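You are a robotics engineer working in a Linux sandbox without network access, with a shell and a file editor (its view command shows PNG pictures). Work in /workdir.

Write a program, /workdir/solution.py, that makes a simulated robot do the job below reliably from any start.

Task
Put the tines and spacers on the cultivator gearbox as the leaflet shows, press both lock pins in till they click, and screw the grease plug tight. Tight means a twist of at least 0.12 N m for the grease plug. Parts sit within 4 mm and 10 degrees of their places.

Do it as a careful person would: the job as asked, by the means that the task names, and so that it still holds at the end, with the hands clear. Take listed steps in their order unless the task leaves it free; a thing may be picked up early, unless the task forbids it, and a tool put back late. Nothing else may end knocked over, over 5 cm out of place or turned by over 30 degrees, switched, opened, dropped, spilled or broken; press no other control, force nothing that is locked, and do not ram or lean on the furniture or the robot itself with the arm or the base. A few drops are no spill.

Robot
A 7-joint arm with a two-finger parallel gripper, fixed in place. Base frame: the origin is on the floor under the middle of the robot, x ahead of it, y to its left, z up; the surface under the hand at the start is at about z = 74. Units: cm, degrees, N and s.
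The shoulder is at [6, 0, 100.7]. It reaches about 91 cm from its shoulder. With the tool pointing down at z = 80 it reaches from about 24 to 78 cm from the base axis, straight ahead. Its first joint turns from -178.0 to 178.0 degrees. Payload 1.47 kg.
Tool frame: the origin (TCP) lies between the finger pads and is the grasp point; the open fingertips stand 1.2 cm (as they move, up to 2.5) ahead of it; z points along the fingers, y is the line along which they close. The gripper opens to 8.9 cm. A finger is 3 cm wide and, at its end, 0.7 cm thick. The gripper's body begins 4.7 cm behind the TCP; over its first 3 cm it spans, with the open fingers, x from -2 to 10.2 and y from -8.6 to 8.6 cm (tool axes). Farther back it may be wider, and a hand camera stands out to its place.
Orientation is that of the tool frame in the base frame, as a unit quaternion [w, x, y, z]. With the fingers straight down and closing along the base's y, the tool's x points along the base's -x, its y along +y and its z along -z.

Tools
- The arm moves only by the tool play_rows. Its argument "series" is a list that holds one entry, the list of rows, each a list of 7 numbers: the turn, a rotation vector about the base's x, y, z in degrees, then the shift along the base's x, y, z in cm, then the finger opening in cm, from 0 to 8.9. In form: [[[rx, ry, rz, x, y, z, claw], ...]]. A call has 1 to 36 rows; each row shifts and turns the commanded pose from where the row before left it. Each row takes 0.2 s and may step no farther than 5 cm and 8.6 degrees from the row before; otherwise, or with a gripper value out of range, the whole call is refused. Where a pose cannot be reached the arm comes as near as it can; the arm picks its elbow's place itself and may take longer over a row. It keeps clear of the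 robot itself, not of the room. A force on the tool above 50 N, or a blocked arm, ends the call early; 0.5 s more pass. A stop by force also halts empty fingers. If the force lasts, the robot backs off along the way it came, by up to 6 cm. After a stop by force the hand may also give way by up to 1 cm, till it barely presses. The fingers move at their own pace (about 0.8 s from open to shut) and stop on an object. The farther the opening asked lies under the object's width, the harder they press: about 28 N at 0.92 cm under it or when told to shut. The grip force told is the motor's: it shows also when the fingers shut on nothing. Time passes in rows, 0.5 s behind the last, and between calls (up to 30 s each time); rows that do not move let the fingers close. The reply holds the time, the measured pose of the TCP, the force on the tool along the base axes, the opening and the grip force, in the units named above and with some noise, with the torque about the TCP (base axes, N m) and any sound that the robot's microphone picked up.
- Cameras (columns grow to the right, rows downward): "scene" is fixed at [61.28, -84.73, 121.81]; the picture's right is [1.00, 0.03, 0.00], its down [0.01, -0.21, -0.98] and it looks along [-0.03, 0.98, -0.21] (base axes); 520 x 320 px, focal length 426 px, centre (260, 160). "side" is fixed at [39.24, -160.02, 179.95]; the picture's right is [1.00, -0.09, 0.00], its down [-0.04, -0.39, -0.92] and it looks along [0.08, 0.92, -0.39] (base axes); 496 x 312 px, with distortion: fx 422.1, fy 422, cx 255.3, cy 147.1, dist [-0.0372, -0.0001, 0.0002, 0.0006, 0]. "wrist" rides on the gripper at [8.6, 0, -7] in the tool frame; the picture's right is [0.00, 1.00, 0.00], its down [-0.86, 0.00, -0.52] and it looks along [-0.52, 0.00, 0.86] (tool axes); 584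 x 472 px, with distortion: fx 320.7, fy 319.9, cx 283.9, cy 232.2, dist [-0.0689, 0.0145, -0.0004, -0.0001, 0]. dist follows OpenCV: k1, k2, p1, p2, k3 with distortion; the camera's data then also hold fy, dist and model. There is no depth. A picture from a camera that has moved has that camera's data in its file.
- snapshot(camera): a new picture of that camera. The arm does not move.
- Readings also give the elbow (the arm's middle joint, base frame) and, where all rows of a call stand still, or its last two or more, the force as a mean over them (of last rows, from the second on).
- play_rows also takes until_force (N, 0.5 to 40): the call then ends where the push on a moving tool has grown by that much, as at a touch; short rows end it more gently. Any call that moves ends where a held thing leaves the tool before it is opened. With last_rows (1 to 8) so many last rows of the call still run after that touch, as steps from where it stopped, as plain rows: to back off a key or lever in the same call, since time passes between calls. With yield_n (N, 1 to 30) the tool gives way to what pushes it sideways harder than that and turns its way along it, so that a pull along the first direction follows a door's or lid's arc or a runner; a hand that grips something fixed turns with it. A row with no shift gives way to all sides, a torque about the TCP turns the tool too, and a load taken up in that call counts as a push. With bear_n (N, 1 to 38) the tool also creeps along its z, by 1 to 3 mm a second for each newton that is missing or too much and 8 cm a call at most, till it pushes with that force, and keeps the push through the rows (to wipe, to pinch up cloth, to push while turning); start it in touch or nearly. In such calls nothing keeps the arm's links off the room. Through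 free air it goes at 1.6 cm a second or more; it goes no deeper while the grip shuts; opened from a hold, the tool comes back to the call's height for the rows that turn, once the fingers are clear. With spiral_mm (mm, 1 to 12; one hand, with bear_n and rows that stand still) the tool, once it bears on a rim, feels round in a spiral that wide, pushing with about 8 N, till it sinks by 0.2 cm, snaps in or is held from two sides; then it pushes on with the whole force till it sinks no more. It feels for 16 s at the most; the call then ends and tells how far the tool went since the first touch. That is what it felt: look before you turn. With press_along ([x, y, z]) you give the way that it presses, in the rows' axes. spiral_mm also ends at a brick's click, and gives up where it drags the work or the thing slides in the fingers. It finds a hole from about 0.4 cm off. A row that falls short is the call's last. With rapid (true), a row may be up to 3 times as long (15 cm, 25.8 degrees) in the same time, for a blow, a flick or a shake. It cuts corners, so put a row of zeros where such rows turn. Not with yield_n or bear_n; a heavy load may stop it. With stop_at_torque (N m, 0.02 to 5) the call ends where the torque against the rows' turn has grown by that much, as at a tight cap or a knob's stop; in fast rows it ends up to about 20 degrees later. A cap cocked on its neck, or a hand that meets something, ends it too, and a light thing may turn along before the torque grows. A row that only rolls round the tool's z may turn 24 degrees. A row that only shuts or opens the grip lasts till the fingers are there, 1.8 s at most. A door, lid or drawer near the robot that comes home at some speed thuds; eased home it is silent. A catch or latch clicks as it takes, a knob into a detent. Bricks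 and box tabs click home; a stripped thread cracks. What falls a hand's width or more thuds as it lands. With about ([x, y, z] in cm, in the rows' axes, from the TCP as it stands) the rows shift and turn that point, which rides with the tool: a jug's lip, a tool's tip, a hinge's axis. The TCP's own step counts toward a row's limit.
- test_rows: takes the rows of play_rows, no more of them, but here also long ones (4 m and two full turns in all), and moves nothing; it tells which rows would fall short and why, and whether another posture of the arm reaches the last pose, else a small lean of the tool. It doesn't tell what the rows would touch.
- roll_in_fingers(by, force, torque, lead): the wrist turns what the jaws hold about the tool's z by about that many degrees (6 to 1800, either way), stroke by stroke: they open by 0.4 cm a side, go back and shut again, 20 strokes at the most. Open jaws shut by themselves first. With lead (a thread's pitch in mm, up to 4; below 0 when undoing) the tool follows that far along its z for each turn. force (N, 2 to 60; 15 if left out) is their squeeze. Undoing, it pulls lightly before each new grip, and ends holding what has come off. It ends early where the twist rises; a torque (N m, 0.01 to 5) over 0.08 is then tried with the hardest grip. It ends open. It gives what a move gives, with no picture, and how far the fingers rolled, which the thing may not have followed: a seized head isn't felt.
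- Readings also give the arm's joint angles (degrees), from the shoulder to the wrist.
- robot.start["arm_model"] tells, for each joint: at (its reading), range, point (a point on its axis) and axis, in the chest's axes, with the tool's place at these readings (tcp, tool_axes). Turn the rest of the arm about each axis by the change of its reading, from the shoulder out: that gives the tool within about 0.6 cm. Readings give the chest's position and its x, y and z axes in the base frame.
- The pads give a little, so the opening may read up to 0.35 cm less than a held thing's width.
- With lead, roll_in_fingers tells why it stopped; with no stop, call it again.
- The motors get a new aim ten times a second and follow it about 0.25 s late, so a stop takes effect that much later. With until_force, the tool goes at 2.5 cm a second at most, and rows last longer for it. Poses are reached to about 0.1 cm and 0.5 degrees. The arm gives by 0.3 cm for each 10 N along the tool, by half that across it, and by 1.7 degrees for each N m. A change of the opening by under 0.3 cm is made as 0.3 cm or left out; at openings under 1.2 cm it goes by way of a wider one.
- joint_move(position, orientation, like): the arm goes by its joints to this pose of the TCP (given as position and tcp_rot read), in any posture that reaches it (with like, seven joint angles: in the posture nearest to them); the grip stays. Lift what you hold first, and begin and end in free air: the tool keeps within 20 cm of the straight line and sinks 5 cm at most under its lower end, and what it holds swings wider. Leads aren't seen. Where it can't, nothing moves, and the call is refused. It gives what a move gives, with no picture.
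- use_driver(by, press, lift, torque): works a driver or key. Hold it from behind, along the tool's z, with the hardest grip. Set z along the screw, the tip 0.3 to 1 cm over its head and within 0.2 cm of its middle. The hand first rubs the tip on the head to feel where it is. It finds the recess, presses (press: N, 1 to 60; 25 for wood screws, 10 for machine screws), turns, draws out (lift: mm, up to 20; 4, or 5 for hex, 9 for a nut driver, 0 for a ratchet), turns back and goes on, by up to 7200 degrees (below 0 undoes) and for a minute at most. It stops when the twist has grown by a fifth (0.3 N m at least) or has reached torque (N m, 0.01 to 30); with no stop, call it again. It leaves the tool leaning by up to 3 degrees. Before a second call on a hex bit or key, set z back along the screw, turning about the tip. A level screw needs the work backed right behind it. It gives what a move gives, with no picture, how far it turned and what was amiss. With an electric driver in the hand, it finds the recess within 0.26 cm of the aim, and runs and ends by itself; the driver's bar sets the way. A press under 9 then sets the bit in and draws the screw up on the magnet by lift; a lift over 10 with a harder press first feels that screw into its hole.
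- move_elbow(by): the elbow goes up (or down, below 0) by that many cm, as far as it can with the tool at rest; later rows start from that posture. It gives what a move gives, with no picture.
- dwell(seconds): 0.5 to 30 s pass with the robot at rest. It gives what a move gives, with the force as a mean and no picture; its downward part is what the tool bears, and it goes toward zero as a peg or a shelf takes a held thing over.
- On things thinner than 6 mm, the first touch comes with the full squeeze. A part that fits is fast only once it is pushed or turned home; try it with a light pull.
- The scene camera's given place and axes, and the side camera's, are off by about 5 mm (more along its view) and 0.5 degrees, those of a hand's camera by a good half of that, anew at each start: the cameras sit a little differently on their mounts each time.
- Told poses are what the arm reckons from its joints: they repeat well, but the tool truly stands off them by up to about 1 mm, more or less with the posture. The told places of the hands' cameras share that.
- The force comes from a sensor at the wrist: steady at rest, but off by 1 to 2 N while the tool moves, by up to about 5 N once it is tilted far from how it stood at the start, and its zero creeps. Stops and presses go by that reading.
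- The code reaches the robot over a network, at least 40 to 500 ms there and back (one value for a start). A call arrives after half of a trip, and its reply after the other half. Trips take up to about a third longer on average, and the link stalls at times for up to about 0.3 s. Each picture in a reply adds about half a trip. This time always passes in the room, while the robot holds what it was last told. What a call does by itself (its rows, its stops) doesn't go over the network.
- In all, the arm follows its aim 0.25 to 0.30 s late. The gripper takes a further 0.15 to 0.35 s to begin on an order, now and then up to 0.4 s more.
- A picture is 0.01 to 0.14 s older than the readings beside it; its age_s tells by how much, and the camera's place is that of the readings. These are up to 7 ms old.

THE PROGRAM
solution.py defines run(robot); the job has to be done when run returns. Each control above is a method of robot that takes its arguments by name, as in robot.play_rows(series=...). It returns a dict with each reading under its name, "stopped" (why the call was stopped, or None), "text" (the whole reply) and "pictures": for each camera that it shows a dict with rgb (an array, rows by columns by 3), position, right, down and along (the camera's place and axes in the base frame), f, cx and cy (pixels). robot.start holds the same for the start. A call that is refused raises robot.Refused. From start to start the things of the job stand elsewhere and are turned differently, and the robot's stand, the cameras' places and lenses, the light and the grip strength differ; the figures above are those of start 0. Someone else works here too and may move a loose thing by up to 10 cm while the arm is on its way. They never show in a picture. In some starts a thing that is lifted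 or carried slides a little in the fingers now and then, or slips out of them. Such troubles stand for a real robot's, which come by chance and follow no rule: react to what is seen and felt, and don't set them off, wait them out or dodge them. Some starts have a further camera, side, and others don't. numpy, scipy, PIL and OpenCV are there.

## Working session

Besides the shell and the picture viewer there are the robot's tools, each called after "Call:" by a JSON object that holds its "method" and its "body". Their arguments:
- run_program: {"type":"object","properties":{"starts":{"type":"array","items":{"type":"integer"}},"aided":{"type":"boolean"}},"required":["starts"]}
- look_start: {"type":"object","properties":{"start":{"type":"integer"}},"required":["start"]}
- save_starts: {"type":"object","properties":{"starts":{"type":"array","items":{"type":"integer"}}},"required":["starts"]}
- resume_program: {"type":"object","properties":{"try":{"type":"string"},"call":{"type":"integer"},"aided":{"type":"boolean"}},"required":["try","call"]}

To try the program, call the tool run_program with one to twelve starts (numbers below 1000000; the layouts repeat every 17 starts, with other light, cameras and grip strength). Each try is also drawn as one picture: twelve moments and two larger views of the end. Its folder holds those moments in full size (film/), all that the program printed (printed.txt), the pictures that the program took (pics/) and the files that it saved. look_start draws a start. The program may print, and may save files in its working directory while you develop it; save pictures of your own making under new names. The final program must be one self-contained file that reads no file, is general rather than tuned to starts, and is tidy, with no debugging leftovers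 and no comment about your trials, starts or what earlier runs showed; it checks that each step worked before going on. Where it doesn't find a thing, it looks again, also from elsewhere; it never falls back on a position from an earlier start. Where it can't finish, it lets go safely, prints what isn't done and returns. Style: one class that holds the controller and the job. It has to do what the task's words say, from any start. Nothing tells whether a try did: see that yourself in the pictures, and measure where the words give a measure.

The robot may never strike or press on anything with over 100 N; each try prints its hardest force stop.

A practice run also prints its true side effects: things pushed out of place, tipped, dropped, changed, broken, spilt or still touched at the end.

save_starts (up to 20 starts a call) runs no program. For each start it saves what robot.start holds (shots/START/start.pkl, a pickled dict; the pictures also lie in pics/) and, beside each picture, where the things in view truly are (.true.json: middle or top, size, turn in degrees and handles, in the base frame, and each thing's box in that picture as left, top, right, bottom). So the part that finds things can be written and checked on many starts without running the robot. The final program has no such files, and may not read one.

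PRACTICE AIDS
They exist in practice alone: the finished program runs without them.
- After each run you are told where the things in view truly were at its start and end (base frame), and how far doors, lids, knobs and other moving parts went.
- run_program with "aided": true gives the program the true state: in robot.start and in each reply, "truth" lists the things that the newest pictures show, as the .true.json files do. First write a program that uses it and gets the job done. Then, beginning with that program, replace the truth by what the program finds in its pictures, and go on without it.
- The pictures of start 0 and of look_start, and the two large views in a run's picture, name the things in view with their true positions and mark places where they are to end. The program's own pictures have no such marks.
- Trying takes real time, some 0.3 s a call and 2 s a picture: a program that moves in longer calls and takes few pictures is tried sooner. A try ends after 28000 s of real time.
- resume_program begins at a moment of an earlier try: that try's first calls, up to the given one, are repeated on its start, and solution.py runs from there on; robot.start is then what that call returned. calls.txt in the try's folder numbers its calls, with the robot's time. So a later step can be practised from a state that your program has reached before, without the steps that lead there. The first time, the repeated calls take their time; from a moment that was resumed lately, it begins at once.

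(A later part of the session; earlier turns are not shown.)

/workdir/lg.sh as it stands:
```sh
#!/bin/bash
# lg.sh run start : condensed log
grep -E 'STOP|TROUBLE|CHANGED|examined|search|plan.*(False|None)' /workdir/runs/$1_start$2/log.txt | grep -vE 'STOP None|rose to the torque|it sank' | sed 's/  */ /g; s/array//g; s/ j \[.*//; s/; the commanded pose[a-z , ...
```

```bash
cd /workdir && echo "== 61"; cut -c1-200 runs/033_start61/log.txt | sed 's/  */ /g'; tail -4 runs/033_start61/calls.txt; echo "== 64"; ./lg.sh 033 64 | uniq -f2 | head -16; grep -E 'left lock pin (#|let)|right lock pin let' runs/033_start64/log.txt | sed 's/  */ /g' | cut -c1-150 | head; echo "== 67"; tail -n +28 runs/033_start67/log.txt | sed 's/  */ /g; s/; the commanded pose[a-z ,'"'"']*//;s/array//g' | cut -c1-220 | head -24; echo "== 68";  ./lg.sh 033 68
```

```text
== 61
 4 joint_move c [ -2.21 -12.39 35.98] l31 h90 w 8.89 j [ -56 102 21 96 -114]
 sightings 0 [33.06 31.95 75. ] 45.5
 sightings 0 [33.06 31.95 75. ] 45.5
 sightings 0 [33.06 31.95 75. ] 45.5
 sightings 0 [33.06 31.95 75. ] 45.5
 sightings 0 [33.06 31.95 75. ] 45.5
 sightings 0 [33.06 31.95 75. ] 45.5
 55 joint_move c [-28.13 -1.39 26. ] l39 h90 w 8.89 j [ -20 158 17 102 -114]
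31 54.8 s play_rows
32 55.7 s play_rows
33 56.6 s play_rows
34 57.6 s play_rows
== 64
 plan left lock pin False 4.0/5.6 w1.3 o2.3 sl105 sw-15 [-14.4 -15.69 0.66]
 437 left tine #32 held err mm[ 0 -2 -2] tilt 90/90 CHANGED [-0.36 0.01 -0.17] [-0. -0. -0.] err mm[0 0 1] tilt 90/90 c [-36.39 2.49 15.5 ] l41 h-90 w 0.29
 480 STOP the held thing left the toolF[-0.5 -0.6 -0.1] c [ 39.38 -13.02 5.86] l10 h-0 w 2.41
 480 right end collar TROUBLE it slipped out of the fingers c [ 39.38 -13.02 5.86] l10 h-0 w 2.41
 504 right end collar search c [12.08 -7.8 25. ] l22 h-1 w 8.89
 517 right end collar #42 examined [ 39.38 -12.79 0.5 ] ([ 39.2 , -12.79, 0.91], [-0.15, -0.07, -0.99]) err mm[ 0 -1 0] tilt 170/167 c [ 40.6 -12.78 9.74] l0 h0 w 8.89
 580 STOP the held thing left the toolF[ 0.3 -1.1 1.4] c [-19.55 -0.28 12.01] l22 h178 w 2.41
 580 left end collar TROUBLE it slipped out of the fingers c [-19.55 -0.28 12.01] l22 h178 w 2.41
 606 left end collar search c [12.12 -7.93 25. ] l22 h-1 w 8.86
 617 left end collar #52 examined [-17.99 0.11 10.95] no c [-18.07 -0.71 26.02] l20 h90 w 8.86
 633 left end collar #55 examined [-21.13 1.92 0.5 ] ([-21.06, 1.92, 0.5 ], [ 0., 0., -1.]) err mm[ 0 -2 0] tilt 180/180 c [-21.12 -5.65 20.14] l0 h-90 w 8.86
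 plan left end collar False 3.7/6.3 w3.4 o5.0 sl62 sw0 [ -5. -14. 1.72]
 763 left lock pin search c [-16.25 -18.89 5.83] l45 h59 w 2.88
 781 left lock pin #65 examined [-14.28 -15.59 0.66] no c [-13.34 -16.33 10.02] l0 h-45 w 8.89
 802 left lock pin #68 examined [-11.73 -12. 0.63] ([-11.77, -12.04, 0.63], [0.51, 0.86, 0. ]) err mm[ 0 -1 -1] tilt 90/90 c [-11.82 -12.92 15.78] l20 h90 w 8.89
 plan left lock pin True None None
 60 left lock pin #7 located [ 0.1 -0. 0. ] err mm[ 0 -2 0] tilt 81/101 c [-12.77 -20.13 5.91] l5 h129 w 2.27 j [ 43 112 -26 53 12]
 70 left lock pin #8 held err mm[-1 -3 -1] tilt 90/95 c [-14.42 -15.62 3.66] l15 h60 w 1.3 j [32 99 -7 57 62]
 75 left lock pin let go c [-14.38 -15.74 0.69] l15 h60 w 1.3 j [ 31 100 -8 53 62]
 78 left lock pin #9 located [0.1 0.1 0. ] err mm[ 0 -1 1] tilt 90/90 c [-14.23 -15.52 6.84] l15 h60 w 2.27 j [32 97 -6 59 61]
 735 right lock pin let go c [15.52 0.06 13.87] l45 h-20 w 1.3 j [-19 91 61 70 62]
 763 left lock pin #63 located NONE c [-16.25 -18.89 5.83] l45 h59 w 2.88 j [-24 119 -56 42 125]
 781 left lock pin #65 examined [-14.28 -15.59 0.66] no c [-13.34 -16.33 10.02] l0 h-45 w 8.89 j [-16 109 8 50 160]
 802 left lock pin #68 examined [-11.73 -12. 0.63] (array([-11.77, -12.04, 0.63]), array([0.51, 0.86, 0. ])) err mm[ 0 -1 -1] tilt 90/90 c [-11.82 -12
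== 67
 244 right tine #19 held err mm[-1 -2 0] tilt 90/90 -> err mm[-1 -1 0] tilt 90/90 c [27.52 2.51 15.39] l0 h90 w 0.29 j [ 13 74 -8 73 -13]
 252 right tine #20 held err mm[-1 -1 0] tilt 90/90 -> err mm[-1 0 0] tilt 90/90 c [18.67 0.07 10.98] l0 h90 w 0.29 j [15 93 -7 61 -4]
 264 right tine let go c [ 7. 0.02 10.98] l1 h90 w 0.29 j [18 96 -9 60 8]
 273 left tine #21 located [0. 0. 0.] err mm[-1 -1 0] tilt 90/90 c [-27.57 1.11 20. ] l10 h90 w 1.87 j [ 20 61 -21 70 42]
 283 left tine #22 held err mm[-1 -2 0] tilt 90/90 -> err mm[-1 -1 -1] tilt 90/90 c [-27.48 2.44 15.31] l10 h90 w 0.29 j [ 19 54 -21 73 41]
 290 left tine #23 held err mm[ 0 -1 -1] tilt 90/90 -> err mm[-1 -1 -1] tilt 90/90 c [-18.76 0. 11.12] l10 h90 w 0.29 j [ 20 87 -19 55 38]
 305 left tine let go c [-7.02 -0.08 10.95] l9 h90 w 0.29 j [ 20 100 -14 49 26]
 316 right long spacer #24 located [0. 0. 0.] err mm[-1 -2 0] tilt 90/90 c [ 32.38 -13. 7.07] l0 h0 w 4.29 j [ -1 119 1 42 62]
 325 right long spacer #25 held err mm[ 0 -1 0] tilt 90/90 c [19.04 0. 10.99] l0 h0 w 2.68 j [ 4 94 -2 58 81]
 336 right long spacer let go c [ 9.79 -0.03 11.02] l1 h-0 w 2.68 j [ 6 97 -4 57 91]
 350 left long spacer #26 located [0. 0. 0.] err mm[-1 0 0] tilt 90/90 c [-32.28 -13.09 7.03] l0 h-180 w 4.29 j [ 36 89 -28 58 -31]
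 360 left long spacer #27 held err mm[-3 -1 0] tilt 90/90 c [-18.98 0.05 10.97] l10 h180 w 2.68 j [ 33 51 -22 87 -55]
 370 left long spacer let go c [-9.76 -0.05 11.01] l10 h180 w 2.68 j [ 34 68 -20 80 -61]
 381 right tine #28 located [0. 0. 0.] err mm[-1 -1 0] tilt 90/90 c [36.51 2.4 20. ] l0 h90 w 1.87 j [ 13 58 -9 80 -20]
 389 STOP stopped in row 5: the held thing left the toolF[0.4 0. 0.8] c [36.45 2.43 16.98] l1 h90 w 0.0 j [ 12 64 -9 73 -20]
 389 right tine TROUBLE it slipped out of the fingers c [36.45 2.43 16.98] l1 h90 w 0.0 j [ 12 64 -9 73 -20]
 400 joint_move c [-13.93 -11.04 25.94] l31 h90 w 8.89 j [ 60 129 -4 31 33]
 sightings 16 [40.56 47.68 74.99] -44.999995768892624
 414 board checked [0. 0. 0.] c [12.01 -8.05 24.93] l22 h-2 w 8.89 j [ 31 128 -8 41 96]
 414 right tine search c [12.01 -8.05 24.93] l22 h-2 w 8.89 j [ 31 128 -8 41 96]
 436 right tine #36 examined [36.47 2.5 7.66] (([36.5 , 2.46, 7.88]), ([1., 0., 0.])) err mm[-1 -1 2] tilt 90/90 c [41.1 -2.16 25.59] l0 h-45 w 8.89 j [-26 58 16 86 98]
 449 right tine #37 located [-0. 0. 0.] err mm[-1 0 2] tilt 90/90 c [36.45 2.43 20.17] l0 h91 w 1.95 j [ -4 59 3 79 -26]
 459 right tine #38 held err mm[ 0 -1 0] tilt 90/90 -> err mm[-1 0 0] tilt 90/90 c [36.46 2.42 15.36] l0 h90 w 0.29 j [ -4 59 3 78 -25]
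 472 right tine #39 held err mm[-1 -1 -1] tilt 90/90 -> err mm[-1 -1 0] tilt 90/90 c [18.67 0.05 11.09] l1 h90 w 0.29 j [ -2 94 2 60 -10]
== 68
 plan right lock pin False 0.6/1.5 w1.3 o2.9 sl90 sw0 [ 14.8 -15. 0.66]
 plan left lock pin False 1.5/2.2 w1.3 o2.9 sl90 sw0 [ 4.2 -14. 0.66]
 156 left dust cap #16 held err mm[-1 0 4] tilt 90/90 CHANGED [-0.07 0.04 0.45] [-0. 0. -0.] err mm[-1 1 -1] tilt 89/90 c [-18.19 0.04 10.52] l10 h-0 w 4.56
 292 STOP the held thing left the toolF[ 0.1 -0. 0.1] c [-23.34 -2.85 15.58] l41 h-90 w 0.0
 292 left tine TROUBLE it slipped out of the fingers c [-23.34 -2.85 15.58] l41 h-90 w 0.0
 318 left tine search c [12.29 -7.88 25. ] l22 h-1 w 8.89
 339 left tine #33 examined [-19.85 -6.47 1.7 ] ([-19.88, -6.43, 1.88], [-0.08, 0.02, 1. ]) err mm[-1 0 1] tilt 5/175 c [-24.43 -11.22 19.67] l0 h-135 w 8.89
 plan left tine False 3.0/7.7 w2.9 o3.9 sl155 sw0 [-26.9 -0.9 7.37]
 370 left tine TROUBLE the arm met something: the force on the tool changed by as much as was asked[-19.14 -6.92 2.44] l21 h147 w 3.0
 416 left tine #37 held err mm[ 1 -3 1] tilt 75/106 CHANGED [-0.22 0.13 0.33] [ 4. 1. -2.] err mm[0 1 1] tilt 74/106 c [-26.99 -0.48 10.44] l55 h-95 w 3.0
 436 left tine #39 examined [-26.9 -0.9 7.37] ([-26.91, -0.84, 7.4 ], [-0.02, 0.95, -0.3 ]) err mm[-1 0 1] tilt 107/107 c [-16.03 -0.91 23.01] l15 h0 w 8.89
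 plan left tine False 3.2/6.3 w0.3 o1.9 sl64 sw0 [-27.5 2.4 7.8]
 476 left tine TROUBLE the arm fell short of a pose c [-25.64 -5.62 26.28] l17 h130 w 0.23
 500 left tine #43 examined [-27.5 2.4 7.8] ([-27.62, 2.52, 7.81], [ 1., 0., -0.]) err mm[-2 1 1] tilt 90/90 c [-19.68 -5.29 23.58] l15 h-45 w 8.89
```

View /workdir/runs/033_start67/film.png

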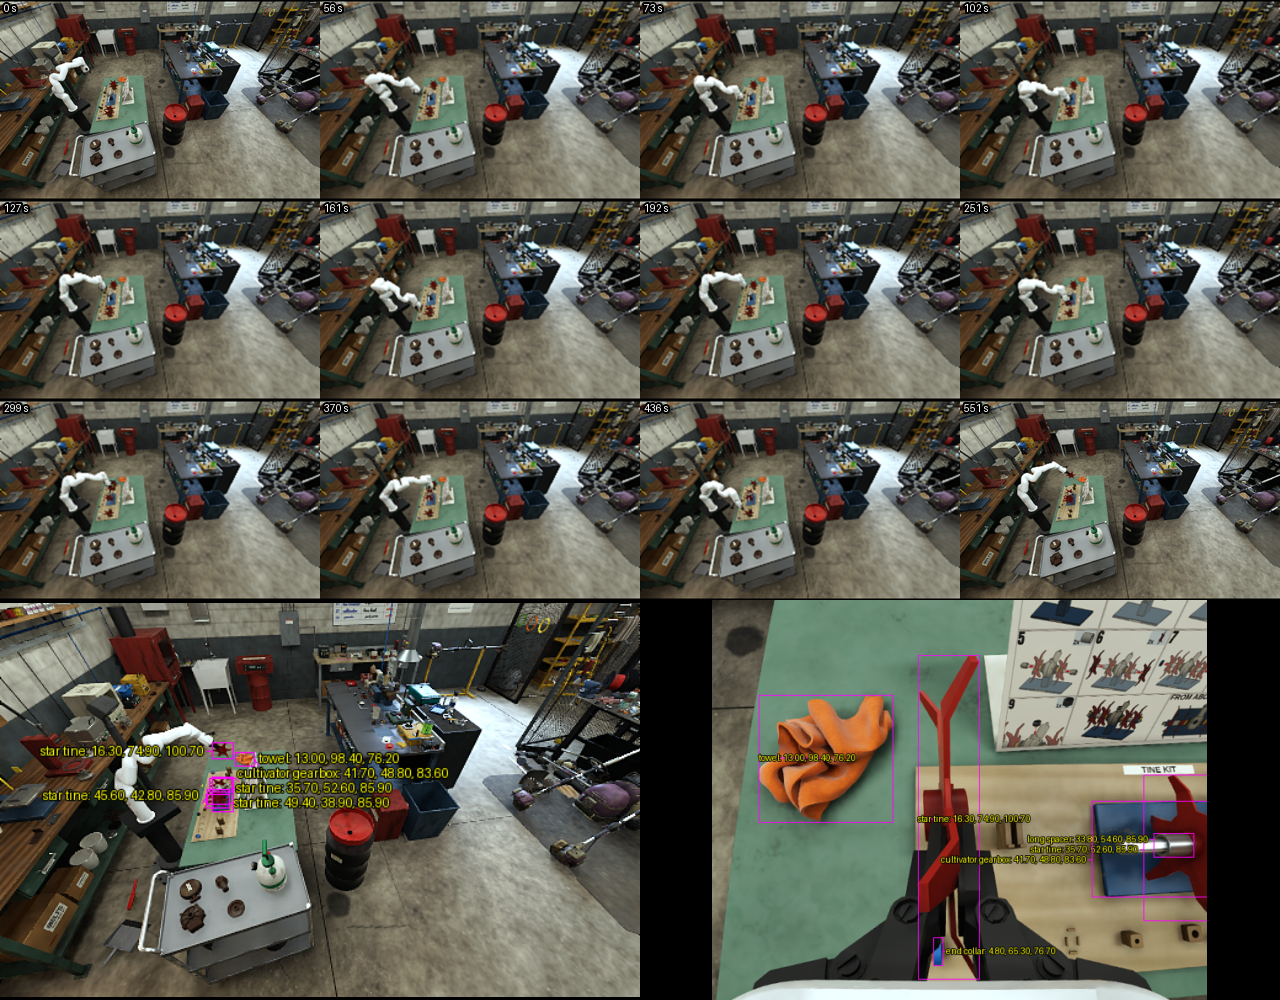

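```bash
cd /workdir && ls && wc -l src/*.py && cat mk.sh lg.sh && cat src/00_head.py src/10_motion.py
```

```text
ba.py
base.py
crop.py
dev.py
e1.py
e2.py
e3.py
e4.py
e5.py
e6.py
e7.py
e8.py
e9.py
ed.py
fin.py
geo.py
k1.py
lg.sh
mk.sh
mon.py
ov.py
pics
pk.py
runs
shots
solution.py
src
src_old
src_v2
src_v3
src_v4
src_v5
start0
t1.py
t10.py
t11.py
t12.py
t13.py
t14.py
t15.py
t16.py
t17.py
t18.py
t19.py
t2.py
t20.py
t21.py
t22.py
t23.py
t24.py
t25.py
t26.py
t27.py
t28.py
t29.py
t3.py
t30.py
t31.py
t4.py
t40.py
t41.py
t42.py
t43.py
t44.py
t45.py
t46.py
t47.py
t48.py
t5.py
t50.py
t51.py
t52.py
t6.py
t7.py
t8.py
t9.py
t_cal.py
t_cal2.py
t_peg.py
t_plan.py
tab.py
v
z1.py
  366 src/00_head.py
  267 src/10_motion.py
  169 src/20_vision.py
  325 src/22_parts.py
  136 src/30_plan.py
  296 src/40_job.py
    1 src/cfg.py
   24 src/exp.py
    9 src/res.py
   85 src/stub.py
   10 src/surv.py
 1688 total
#!/bin/bash
cd /workdir; cat src/[0-9]*.py $@ > solution.py
#!/bin/bash
# lg.sh run start : condensed log
grep -E 'STOP|TROUBLE|CHANGED|examined|search|plan.*(False|None)' /workdir/runs/$1_start$2/log.txt | grep -vE 'STOP None|rose to the torque|it sank' | sed 's/  */ /g; s/array//g; s/ j \[.*//; s/; the commanded pose[a-z ,'"'"']*//; s/stopped in row [0-9]*: //; s/(\[/[/g; s/\])/]/g' | cut -c1-190
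"""Assemble the cultivator gearbox: caps, spacers, tines and collars, two lock pins, the grease plug.

Lengths are in cm, angles in degrees. All poses are in the board frame: its origin is on the kit
board under the middle of the shaft, x runs along the shaft, y away from the robot, z up.
A pose is a pair (position, rotation matrix). A part's own x is its axis.
"""
from types import SimpleNamespace

import cv2
import numpy as np
from scipy.optimize import least_squares
from scipy.spatial import ConvexHull, cKDTree
from scipy.spatial.transform import Rotation

X, Y, Z = np.eye(3)
FINGERS_DOWN = np.diag([1.0, -1.0, -1.0])
BOARD_HEIGHT = 75.0
SHAFT_Z, SHAFT_END, SHAFT_FLAT = 11.0, 16.6, 11.7
PIN_X, BOSS_TOP = 15.55, 16.4

# Each kind of part as cylinders (radius, from, to) along its axis; the first one is gripped.
SHAPES = {
    "dust cap": [(2.3, -0.6, 0.6)],
    "short spacer": [(1.35, -0.8, 0.8)],
    "long spacer": [(1.35, -1.5, 1.5)],
    "end collar": [(1.7, -0.5, 0.5)],
    "tine": [(1.45, -1.2, 1.2), (3.97, -0.15, 0.15)],
    "lock pin": [(0.635, -0.95, 0.95), (0.225, 0.95, 3.15)],
    "grease plug": [(1.24, -0.65, 0.65), (0.4, 0.65, 1.55)],
}
COLOURS = {"dust cap": ["black"], "short spacer": ["brass"], "long spacer": ["steel"], "end collar": ["blue"], "tine": ["red"],
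           "lock pin": ["yellow", "steel"], "grease plug": ["black"]}
ALIKE = {"black": ("black", "steel", "wood"), "steel": ("black", "steel", "wood"), "brass": ("brass", "yellow", "wood"),
         "yellow": ("brass", "yellow"), "blue": ("blue",), "red": ("red",)}
# The score from which on a part counts as found.
SURE = {"dust cap": 0.52, "short spacer": 0.4, "long spacer": 0.36, "end collar": 0.52, "tine": 0.35, "lock pin": 0.36, "grease plug": 0.55}
BORE = 1.0
# Sections of a tine's arm (radius, half width, sideways bend), and each arm's turn; the flat of its bore faces z.
TINE_ARM = [(3.6, 1.37, 0.0), (6.42, 0.9, 0.0), (8.52, 0.45, 1.1)]
TINE_TURNS = [2.4 + 60 * k for k in range(6)]
PEGS = ("lock pin", "grease plug")
# The leaflet's steps for each side: kind, its middle in the kit, its |x| on the shaft.
STACK = [
    ("dust cap", (18.5, -13, 2.3), 3.6),
    ("short spacer", (24.5, -13, 1.35), 5.0),
    ("tine", (27.5, 2.4, 7.7), 7.0),
    ("long spacer", (31.25, -13, 1.35), 9.7),
    ("tine", (36.5, 2.4, 7.7), 12.4),
    ("end collar", (37.8, -13, 1.7), 14.1),
]
# The middle of a tine that leans against the front of the inner holder.
LEANING = (26.9, -0.9, 7.4)
# Holes that mark the board's place: middle and half sizes.
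HOLES = [((x, 0, SHAFT_FLAT), (0.39, 0.275)) for x in (PIN_X, -PIN_X)] + [((x, -13, 2.4), (0.3, 0.3)) for x in (10, -10)]
HOLES += [((0, 0, BOSS_TOP), (0.55, 0.55)), ((0, -13, 1.3), (0.54, 0.54))]
# What stands fixed: boxes (middle, half sizes) and rods (from, to, radius).
HOLDERS = [((x, 2.4, 3.8), (1.05, 1.85, 3.8)) for x in (27.5, -27.5, 36.5, -36.5)]
BOXES = [((0, 0, 4), (2.2, 2.4, 3.2)), ((0, -13, 0.6), (1.1, 1.1, 0.65))]
BOXES += [((x, -13, 1.2), (0.85, 0.85, 1.15)) for x in (10, -10)] + HOLDERS
CRADLES = [((side * x + dx, y + dy, 0.2), half) for kind, (x, y, _), _ in STACK if kind != "tine" for side in (1, -1)
           for radius, _, end in SHAPES[kind] for s in (1, -1)
           for dx, dy, half in ((s * (end + 0.25), 0, (0.15, 0.6, 0.2)), (0, s * (0.7 + 0.37 * radius), (end, 0.2, 0.2)))]
RODS = [((-2.4, 0, SHAFT_Z), (2.4, 0, SHAFT_Z), 4.2), ((-3, 0, SHAFT_Z), (3, 0, SHAFT_Z), 1.8),
        ((-SHAFT_END, 0, SHAFT_Z), (SHAFT_END, 0, SHAFT_Z), 0.9), ((0, 0, 14), (0, 0, BOSS_TOP), 1.1),
        ((0, 2.5, 12.7), (0, 7.6, 16.1), 1.75), ((0, 7.6, 16.1), (0, 9.3, 17.3), 0.6)]
# Places of the tool and the angles of hand() from which the kit is surveyed, and further ones for a search.
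SURVEY = [((0, -12, 36), (90, -31, 0)), ((-14, -11, 25), (90, -31, 0)), ((-12, -8, 25), (180, -10, 20)),
          ((14, -11, 25), (90, -31, 0)), ((12, -8, 25), (0, -10, 20))]
SEARCH = SURVEY + [((side * x, y, 25), (90, tilt, 0)) for x, y, tilt in ((32, -14, -31), (13, 3, -31), (30, -2, -40)) for side in (1, -1)]
# How far a pose is in doubt along and about three axes: lying on a level, anyhow, and between the fingers.
ON_LEVEL = np.array([1, 1, 0.01, 0.1, 0.1, 25])
ANYHOW = np.array([0.8, 0.8, 0.8, 12, 12, 20])
IN_HAND = np.array([0.3, 0.06, 0.6, 1, 9, 1])


def turn(axis, degrees):
    return Rotation.from_rotvec(np.multiply(axis, degrees), degrees=True).as_matrix()


def rotvec(R):
    return Rotation.from_matrix(R).as_rotvec(degrees=True)


def unit(v):
    return v / (np.linalg.norm(v, axis=-1, keepdims=True) + 1e-12)


def angle(a, b):
    return np.degrees(np.arccos(np.clip(np.dot(a, b), -1, 1)))


def frame_along(axis):
    """A rotation whose x is the axis and whose y is level."""
    y = unit(np.cross(Z, axis)) if abs(axis[2]) < 0.999 else unit(Y - axis * axis[1])
    return np.column_stack([axis, y, np.cross(axis, y)])


def hand(heading, tilt=0.0, roll=0.0):
    """Fingers down with the camera's side at the heading; then leant to that side, and to the robot."""
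    return turn(X, roll) @ turn(Z, heading) @ turn(Y, tilt) @ FINGERS_DOWN


def fingertip(opening):
    """How far the fingertips stand ahead of the TCP."""
    return np.sqrt(30.25 - (opening / 2 - 0.9) ** 2) - 2.99


def between(a, b, count):
    """That many poses in even steps after pose a, the last one being b."""
    swing = rotvec(b[1] @ a[1].T)
    return [(a[0] + (b[0] - a[0]) * t, turn(swing, t) @ a[1]) for t in np.arange(1, count + 1) / count]


def steps_between(a, b, length, degrees):
    return int(np.ceil(max(np.linalg.norm(b[0] - a[0]) / length, np.linalg.norm(rotvec(b[1] @ a[1].T)) / degrees, 1)))


def grid(*ranges, step):
    axes = [np.linspace(lo, hi, int(np.ceil((hi - lo) / step)) + 1) for lo, hi in ranges]
    return np.stack(np.meshgrid(*axes, indexing="ij"), -1).reshape(-1, len(ranges))


def cylinder_points(radius, start, end, step=0.35):
    """Points on the surface of a cylinder along x."""
    profile = [(x, radius) for x in grid((start, end), step=step)[:, 0]]
    profile += [(x, r) for x in (start, end) for r in np.arange(radius - step, 0, -step)]
    rings = []
    for x, r in profile:
        t = np.linspace(0, 2 * np.pi, max(6, int(2 * np.pi * r / step)), endpoint=False)
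        rings.append(np.column_stack([np.full_like(t, x), r * np.cos(t), r * np.sin(t)]))
    return np.vstack(rings)


def prism(radius, start, end, sides=20):
    t = np.arange(sides) * 2 * np.pi / sides
    return np.array([(x, radius * np.cos(a), radius * np.sin(a)) for x in (start, end) for a in t])


def part_pieces(kind):
    """The corners of the convex pieces that make up a part."""
    pieces = [prism(*piece) for piece in SHAPES[kind]]
    if kind == "tine":
        for k, degrees in enumerate(TINE_TURNS):
            for span in (TINE_ARM[:2], TINE_ARM[1:]):
                corners = [(face * 0.15 - bend * (-1) ** k, r, edge * half) for r, half, bend in span
                           for edge, face in ((-1, -1), (-1, 1), (1, 1), (1, -1))]
                pieces.append(corners @ turn(X, degrees).T)
    return pieces


def part_points(kind):
    points = [cylinder_points(*piece) for piece in SHAPES[kind]]
    for corners in part_pieces(kind)[len(points):]:
        for section in np.linspace(corners[:4], corners[4:], 7):
            points += list(np.linspace(section[:2], section[:1:-1], 5))
    return np.vstack(points)


def seen_edges(kind, eye):
    """Points on the rims and outlines of a part that an eye sees, and the edges' directions, all in the part's frame."""
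    pieces, points, along = SHAPES[kind][:1 if kind == "tine" else 2], [], []
    bores = [] if kind in PEGS else [(BORE, *pieces[0][1:])]
    for radius, start, end in pieces + bores:
        t = np.linspace(0, 2 * np.pi, int(8 + 16 * radius), endpoint=False)
        points += [np.column_stack([0 * t + x, radius * np.cos(t), radius * np.sin(t)]) for x in (start, end)]
        along += [np.column_stack([0 * t, -np.sin(t), np.cos(t)])] * 2
    for (radius, start, end), side in ((piece, side) for piece in pieces for side in (1, -1) if np.hypot(*eye[1:]) > piece[0]):
        t, x = np.arctan2(eye[2], eye[1]) + side * np.arccos(radius / np.hypot(*eye[1:])), np.arange(start + 0.15, end - 0.1, 0.25)
        points.append(np.column_stack([x, 0 * x + radius * np.cos(t), 0 * x + radius * np.sin(t)]))
        along.append(np.tile(X, (len(x), 1)))
    plates = part_pieces(kind)[len(pieces):]
    for corners in plates[1:]:
        for start, shares in ((corners[:4], (0.2, 0.5, 0.8)), (np.roll(corners[4:], 1, axis=0), (0.3, 0.7))):
            points += [start + t * (corners[4:] - start) for t in shares]
            along += [unit(corners[4:] - start)] * len(shares)
    points, along = np.vstack(points), np.vstack(along)
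    sight = points[:, None] + unit(eye - points)[:, None] * np.geomspace(0.1, 5, 24)[:, None]
    x, r = sight[..., 0], np.hypot(sight[..., 1], sight[..., 2])
    solid = np.any([(r < radius - 0.005) & (x > start) & (x < end) for radius, start, end in pieces], axis=0)
    seen = ~(solid & (r > BORE * len(bores))).any(1)
    for planes in (ConvexHull(corners).equations for corners in plates):
        out, rate = points @ planes[:, :3].T + planes[:, 3] + 0.01, unit(eye - points) @ planes[:, :3].T + 1e-9
        seen &= np.where(rate < 0, -out / rate, 0).max(1) > np.where(rate > 0, -out / rate, 99).min(1)
    return points[seen], along[seen]


def fixed_points():
    points = []
    for middle, half in BOXES + CRADLES:
        box = grid(*[(-h, h) for h in half], step=0.4)
        points.append(middle + box[(abs(box) > np.array(half) - 0.01).any(1)])
    for start, end, radius in RODS:
        axis = np.subtract(end, start)
        points.append(start + cylinder_points(radius, 0, np.linalg.norm(axis), 0.5) @ frame_along(unit(axis)).T)
    for x, y, z in ((41, -18, 0), (41, 14, 0), (13, -7, 1), (13, 7, 1)):
        points.append(grid((-x, x), (y, y), (z, z), step=0.4))
    leaflet = grid((-28, 24), (22, 22), (-1, 26), step=2.0)
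    leaflet[:, 1] += 0.45 * leaflet[:, 2]
    return np.vstack(points + [leaflet])


def fixtures():
    """What stands fixed, as convex pieces with their colours."""
    pieces = [(middle + grid(*[(-h, h) for h in half], step=20), "wood") for middle, half in BOXES]
    pieces += [(start + prism(radius, 0, np.linalg.norm(axis)) @ frame_along(unit(axis)).T, "steel")
               for start, end, radius in RODS for axis in [np.subtract(end, start)]]
    plate, label = grid((-13.1, 13.1), (-7.1, 7.1), (0, 1), step=30), grid((-6.7, 6.7), (11.3, 13.5), (0, 0), step=30)
    return pieces + [(plate, "blue"), (pieces[0][0], "blue"), (label, "steel")]


def resting_turns(kind):
    """For each way in which a ring or a peg may come to rest, rotations all round."""
    leans = {"lock pin": (0, -90), "grease plug": (0, 43, 90, -90)}.get(kind, (0, 90))
    headings = range(0, 360 if kind in PEGS else 180, 30)
    return [[turn(Z, heading) @ turn(Y, lean) for heading in (headings if abs(lean) < 90 else [0])] for lean in leans]


def floor_height(points):
    """The height of the plug's seat, the gearbox's foot plate, the board or the table under each point."""
    x, y = np.abs(points[..., 0]), points[..., 1]
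    levels = [(np.hypot(x, y) < 0.55, BOSS_TOP - 0.4), (np.hypot(x, y) < 1.1, BOSS_TOP),
              ((x < 13) & (abs(y) < 7), 1.0), ((x < 41) & (y > -18) & (y < 14), 0.0)]
    return np.select(*zip(*levels), -1.0)


def set_down(points, pose):
    """The pose let down, or lifted, till the part with these points touches what it is over."""
    placed = pose[0] + points @ pose[1].T
    return pose[0] - (placed[:, 2] - floor_height(placed)).min() * Z, pose[1]


def settled(points, pose):
    """The pose tipped a little, to where the part lies lowest."""
    across = frame_along(pose[1][:, 0])[:, 1]
    for tips in (np.arange(-15, 16, 3), np.arange(-2, 2.1, 0.5)):
        pose = min((set_down(points, (pose[0], turn(across, tip) @ pose[1])) for tip in tips), key=lambda tipped: tipped[0][2])
    return pose


def sunk(points):
    """How deep the points reach into the fixed blocks."""
    return max((half - abs(points - middle)).min(1).max() for middle, half in BOXES)


def new_hold(at, R, width, back=4.0):
    """A part's pose (at, R) in the tool frame, the fingers' opening, and how far the hand stands back before and after."""
    return SimpleNamespace(at=np.array(at), R=R, width=width, back=back)


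def backed_off(pose, hold):
    return pose[0] - hold.back * pose[1][:, 2], pose[1]


def round_hold(kind, slant, corner, along, beyond, piece=0):
    """A hold on a cylinder whose axis makes an angle with the fingers. The point of the fingertips' edge
    at x = corner lies that far along the axis, and beyond it."""
    R, width = turn(Y, slant - 90), 2 * SHAPES[kind][piece][0]
    return new_hold((corner, 0, fingertip(width)) - R @ (along, 0, beyond), R, width)


def round_holds(kind):
    """The holds that a ring or a peg can be fitted with, and those that only serve to move it."""
    radius, start, end = SHAPES[kind][0]
    reach = min(radius - 0.16, max(0.8, 0.6 * radius), 1.1)
    standing = [(slant, 1.5, min(end - 0.15, 0.8), beyond) for slant, beyond in ((45, 0), (35, -0.15), (55, 0.15))]
    upright = [(0, corner, min(end - 0.12, 0.8), 0) for corner in (0, 0.8)] + [(18, 1.5, min(end - 0.12, 0.8), -0.6)]
    if kind == "lock pin":
        fitting = [(slant, -1.5, along, reach) for along in (-0.25, 0.25) for slant in (45, 60, 35)] + upright[:1]
        others = [(90, 0, along, reach) for along in (0, 0.9, -0.9, 1.6, -1.6)]
        others += [(90 + s * tilt, 1.5 * s, s * along, reach)
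                   for tilt, along in ((15, 0.8), (15, 0), (15, 1.6), (30, 0.4), (45, 0.2), (23, 0.2), (35, 0.1), (40, 0.1), (52, 0.1)) for s in (1, -1)]
< truncated lines 373-458 >
....1, 1)))
    elif colour == "red":
        vote = np.maximum(np.minimum((red - np.interp(light, [-2.6, -1.8], [0.2, 0.5])) / 0.2, (blue + 0.4) / 0.1), np.minimum(-(light + 2.6) / 0.5, 0))
    elif colour in ("blue", "deep blue"):
        vote = np.minimum((blue - 0.36) / 0.1, (blue - red - (0.6 if colour == "blue" else 1.25)) / 0.15)
    else:
        vote = np.minimum((-blue - (0.33 if colour == "brass" else np.interp(light, [-2, -1.3], [0.35, 0.7]))) / 0.15, (0.7 - red) / 0.1)
    return np.clip(vote, -1, 1).astype(np.float32)


class Assembler:
    """Drives the arm, looks through its cameras and does the job."""

    def __init__(self, robot):
        self.robot, self.reply = robot, robot.start
        self.opening = min(robot.start["width"], 8.9)
        self.heard = ""
        self.origin, self.axes = np.array([0, 0, BOARD_HEIGHT]), np.eye(3)
        self.mount = np.zeros(6)
        self.read_arm_model(robot.start)
        self.fixed, self.fixtures = fixed_points(), fixtures()
        self.points = {kind: part_points(kind) for kind in SHAPES}
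        self.pieces = {kind: part_pieces(kind) for kind in SHAPES}
        self.holds = {kind: part_holds(kind) for kind in SHAPES}
        self.wood = np.full(3, 150.0)
        self.held, self.knocked = None, False
        self.parts = [self.new_part(kind, side, (side * x, 0, SHAFT_Z), (np.multiply(place, (side, 1, 1)), np.eye(3)))
                      for kind, place, x in STACK for side in (1, -1)]
        self.parts += [self.new_part("lock pin", side, (side * PIN_X, 0, SHAFT_FLAT + 0.95)) for side in (1, -1)]
        self.parts += [self.new_part("grease plug", 0, (0, 0, BOSS_TOP + 1.15))]

    @staticmethod
    def new_part(kind, side, seat, home=None):
        """A part meets its shaft or hole at mouth, and goes the way from there to its seat.

        pose is where it lies (None if unknown), last where it was before that, hold how the fingers have it,
        missed the tool's poses in which they did not get it, examined whether it was seen from near and from two sides."""
        if kind in PEGS:
            way, mouth = -Z, (*seat[:2], (SHAFT_FLAT if side else BOSS_TOP) + SHAPES[kind][1][2])
        else:
            way, mouth = -side * X, (side * (SHAFT_END + SHAPES[kind][0][2]), *seat[1:])
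        return SimpleNamespace(name={1: "right ", -1: "left ", 0: ""}[side] + kind, kind=kind, side=side, way=way,
                               mouth=np.array(mouth), seat=np.array(seat), home=home, pose=home, last=home,
                               hold=None, missed=[], moves=0, examined=False, mounted=False, done=False)

    # ---------------------------------------------------------------- the arm

    def read_arm_model(self, start):
        model, chest = start["arm_model"], np.array(start["chest axes"]).T
        self.joint_zero, self.joint_range = np.array(model["at"]), np.array(model["range"])
        self.joint_points = np.array(model["point"]) @ chest.T + start["chest position"]
        self.joint_axes = unit(np.array(model["axis"]) @ chest.T)
        self.tool_zero = (chest @ model["tcp"] + start["chest position"],
                          Rotation.from_matrix(chest @ np.array(model["tool_axes"]).T).as_matrix())

    def forward(self, joints):
        """The tool's pose in the base frame and its Jacobian."""
        R, shift, points, axes = np.eye(3), np.zeros(3), [], []
        for point, axis, M in zip(self.joint_points, self.joint_axes, turn(self.joint_axes, (joints - self.joint_zero)[:, None])):
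            points.append(R @ point + shift)
            axes.append(R @ axis)
            shift, R = shift + R @ (point - M @ point), R @ M
        position = R @ self.tool_zero[0] + shift
        return position, R @ self.tool_zero[1], np.vstack([np.cross(axes, position - points).T, 20 * np.transpose(axes)])

    def posture(self, pose):
        """Joint angles for a pose with the elbow up, or None where it is out of reach."""
        position, R = self.origin + self.axes @ pose[0], self.axes @ pose[1]
        x, y, _ = position - 20 * R[:, 2] - self.joint_points[0]
        bearing, heading = np.degrees(np.arctan2([y, R[1, 0] + R[0, 1]], [x, R[0, 0] - R[1, 1]]))
        joints = np.array([bearing, 20, 0, 100, 0, 50, (bearing - heading + 180) % 360 - 180])
        for n in range(40):
            stiffness = np.array([0, 0.05, 1, 0, 0.3, 0, 0]) * min(1, 0.7 ** (n - 12))
            reached, turned, J = self.forward(joints)
            error = np.r_[position - reached, 20 * np.radians(rotvec(R @ turned.T))]
            step = np.degrees(np.linalg.solve(J.T @ J + np.diag(stiffness + 2), J.T @ error - stiffness * np.radians(joints)))
            joints = np.clip(joints + step * min(1, 20 / abs(step).max()), self.joint_range[:, 0] + 4, self.joint_range[:, 1] - 4)
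            if np.linalg.norm(error) < 0.1:
                return joints
        return None

    def strain(self, pose):
        """How awkward a pose is for the arm: 0 when easy, infinite when out of reach."""
        joints = self.posture(pose)
        if joints is None:
            return np.inf
        elbow, wrist, roll = joints[3], joints[5], abs(joints[6])
        if not 38 < elbow < 162:
            return np.inf
        return max(0, 58 - elbow) / 20 + max(0, elbow - 148) / 12 + max(0, 32 - wrist) / 20 + max(0, roll - 150) / 20

    def call(self, control, **arguments):
        """Use a control of the robot; returns why it stopped, if it did. Raises if a carried part is gone."""
        try:
            self.reply = getattr(self.robot, control)(**arguments)
        except self.robot.Refused as refusal:
            raise RuntimeError("the robot refused a move: %s" % refusal) from refusal
        self.heard += " " + str(self.reply.get("heard", ""))
        if self.held and (self.reply["width"] < 0.12 or "left the tool" in (self.reply["stopped"] or "")):
            self.held.pose, self.held.last, self.held = None, self.held_pose(), None
            raise RuntimeError("it slipped out of the fingers")
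        return self.reply["stopped"]

    @staticmethod
    def lose(part):
        part.pose, part.last = None, part.pose or part.last

    @property
    def pose(self):
        w, x, y, z = self.reply["tcp_rot"]
        return (self.axes.T @ (self.reply["position"] - self.origin),
                self.axes.T @ Rotation.from_quat([x, y, z, w]).as_matrix())

    @property
    def holds_tine(self):
        return self.held is not None and self.held.kind == "tine"

    @property
    def force(self):
        return self.axes.T @ self.reply["wrist_force"]

    def play(self, rows, **options):
        """Play rows of (turn, shift) in the board frame; returns why they stopped, if they did."""
        rows = [[*self.axes @ swing, *self.axes @ shift, self.opening] for swing, shift in rows]
        for first in range(0, len(rows), 36):
            if self.call("play_rows", series=[np.array(rows[first:first + 36]).tolist()], **options):
                return self.reply["stopped"]
        return None

    def move(self, *poses, step=4.0, **options):
        """Go in straight lines through the poses."""
        rows, last = [], self.pose
        for pose in poses:
            count, swing, shift = steps_between(last, pose, step, 7.5), rotvec(pose[1] @ last[1].T), pose[0] - last[0]
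            rows += [(swing / count, shift / count)] * count * int(np.linalg.norm([swing, shift]) > 1e-6)
            last = pose
        return self.play(rows, **options)

    def shift(self, by, **options):
        position, R = self.pose
        return self.move((position + by, R), **options)

    def rest(self, rows=1, **options):
        return self.play([(np.zeros(3), np.zeros(3))] * rows, **options)

    def settle_at(self, pose):
        """Go to a near pose and take out what the arm misses it by."""
        for _ in range(3):
            self.move(pose, step=2.0)
            self.rest()
            if np.linalg.norm(self.pose[0] - pose[0]) < 0.07:
                break

    def set_fingers(self, opening):
        self.opening = float(np.clip(opening, 0, 8.9))
        self.rest()
        return self.reply["width"]

    # ---------------------------------------------------------------- room to move

    def obstacles(self, *left_out):
        parts = [p for p in self.parts if p.pose is not None and p is not self.held and not any(p is q for q in left_out)]
        return np.vstack([self.fixed] + [p.pose[0] + self.points[p.kind] @ p.pose[1].T for p in parts])

    @staticmethod
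    def headroom(pose, opening):
        """The hand's least height over the board or the table."""
        corners = pose[0] + hand_corners(opening) @ pose[1].T
        return (corners[:, 2] - floor_height(corners)).min()

    @staticmethod
    def clearance(pose, opening, obstacles):
        """The hand's least distance from the obstacles."""
        local = (obstacles - pose[0]) @ pose[1]
        local = local[(abs(local[:, 0] - 3) < 10) & (abs(local[:, 1]) < 11) & (local[:, 2] < 5)]
        return hand_gap(local, opening).min(initial=2.5)

    def room_along(self, poses):
        """Step by step along a way: how much room the hand and what it holds have, and the pose."""
        obstacles = self.obstacles()
        tree = cKDTree(obstacles) if self.held else None
        for a, b in zip(poses, poses[1:]):
            for pose in between(a, b, steps_between(a, b, 1.2, 6)):
                room = min(self.headroom(pose, self.opening), self.clearance(pose, self.opening, obstacles))
                if self.held:
                    position, R = self.held_pose(pose)
                    points = position + self.points[self.held.kind][::3] @ R.T
                    room = min(room, tree.query(points, distance_upper_bound=2)[0].min(), (points[:, 2] - floor_height(points)).min())
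                yield room, pose

    def way_clearance(self, poses):
        return min(room for room, _ in self.room_along(poses))

    def way_out(self):
        """The poses that bring a held tine free of its holder, or of what it lies under or against."""
        (position, R), (middle, turned) = self.pose, self.held_pose()
        in_slot = abs(turned[0, 0]) > 0.95 and any((abs(middle - holder) < (0.8, 9, 13)).all() for holder, _ in HOLDERS)
        asides = [np.zeros(3)] + [turn(Z, heading) @ (far, 0, 1) for far in (3, 7, 11) for heading in range(0, 360, 45) if not in_slot]
        ways = [list(self.room_along([(position + step, R) for step in (0 * Z, aside, aside + 11 * Z)]))
                for aside in asides if self.strain((position + aside + 2 * Z, R)) < np.inf or not aside.any()]
        way = min(ways, key=lambda way: sum(0.02 + max(0, 1 - room) ** 2 for room, _ in way))
        return [pose for _, pose in way[:2 + max([n for n, (room, _) in enumerate(way) if room < 1] + [0])]]

    def held_pose(self, pose=None):
        position, R = pose or self.pose
        return position + R @ self.held.hold.at, R @ self.held.hold.R

    def raised(self, pose, height):
        """The pose lifted to a height and, where the arm needs it, drawn in or out till it is in reach."""
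        position = np.r_[pose[0][:2], max(pose[0][2], height)]
        inward = unit((self.axes.T @ (self.joint_points[0] - self.origin) - position) * (1, 1, 0))
        for way in (0, 3, -3, 6, -6, 9, 12, 16, 20):
            if self.strain((position + way * inward, pose[1])) < 2.5:
                return position + way * inward, pose[1]
        return position, pose[1]

    def way_to(self, goal, turns=()):
        """The lowest way from here to the goal that is clear, else the clearest; the hand passes through the turns."""
        start, best = self.pose, (-np.inf, None)
        enough = min(1.2, self.way_clearance([start, start]) - 0.1, self.way_clearance([goal, goal]) - 0.1)
        for back, height in ((back, height) for back in (0, 9) for height in (-np.inf, *range(9, 38, 4))):
            ends = [(position - back * R[:, 2], R) for position, R in (start, goal)]
            a, b = (self.raised(pose, height) if height > pose[0][2] else pose for pose in ends)
            way = [ends[0], a] + [(a[0] + (b[0] - a[0]) * n / (len(turns) + 1), R) for n, R in enumerate(turns, 1)] + [b, ends[1], goal]
            room = self.way_clearance([start] + way)
            if room > best[0]:
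                best = (room, way)
            if room >= enough:
                break
        return best[1]

    def travel(self, goal, opening=None):
        """Go from one free pose to another. Where the arm needs a new posture, it takes that high up."""
        joints, now = self.posture(goal), np.array(self.reply["joint angles"])
        if joints is None:
            raise RuntimeError("a pose is out of reach")
        if opening is not None and opening < self.opening:
            self.set_fingers(opening)
        count = int(abs(joints - now)[4:].max() // 50)
        turns = [self.axes.T @ self.forward(now + (joints - now) * n / (count + 1))[1] for n in range(1, count + 1)]
        if abs(joints - now)[2] > 50 or not self.arrives(*self.way_to(goal, turns)):
            height = 35 if self.holds_tine else 26
            self.free_move(*self.way_to(self.raised(self.pose, height)))
            self.swing_to(self.raised(goal, height), turns)
            self.free_move(*self.way_to(goal))
        if opening is not None and opening != self.opening:
            self.set_fingers(opening)

    def arrives(self, *poses, step=3.0):
        """Move where nothing should be met; False if the arm cannot get there as it stands."""
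        def there():
            return np.linalg.norm(self.pose[0] - poses[-1][0]) < 0.6 and np.linalg.norm(rotvec(self.pose[1] @ poses[-1][1].T)) < 4

        stopped = self.move(*poses, step=step, **({"until_force": 10} if self.holds_tine else {}))
        if stopped and ("force" in stopped or "blocked" in stopped):
            self.knocked = True
            raise RuntimeError("the arm met something: " + stopped)
        if not there() and steps_between(self.pose, poses[-1], 3, 10) == 1:
            self.move(poses[-1], step=1.0, until_force=10)
        return there()

    def free_move(self, *poses, step=3.0):
        if not self.arrives(*poses, step=step):
            raise RuntimeError("the arm fell short of a pose")

    def swing_to(self, pose, turns=()):
        """Go to a high pose by the joints, or through the turns where the robot finds no such way."""
        joints, (x, y, z, w) = self.posture(pose), Rotation.from_matrix(self.axes @ pose[1]).as_quat().tolist()
        held = self.held
        try:
            self.call("joint_move", position=(self.origin + self.axes @ pose[0]).tolist(), orientation=[w, x, y, z],
                      like=self.reply["joint angles"] if joints is None else joints.tolist())
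        except RuntimeError:
            if held is not self.held:
                raise
            self.free_move(*self.way_to(pose, turns))
```

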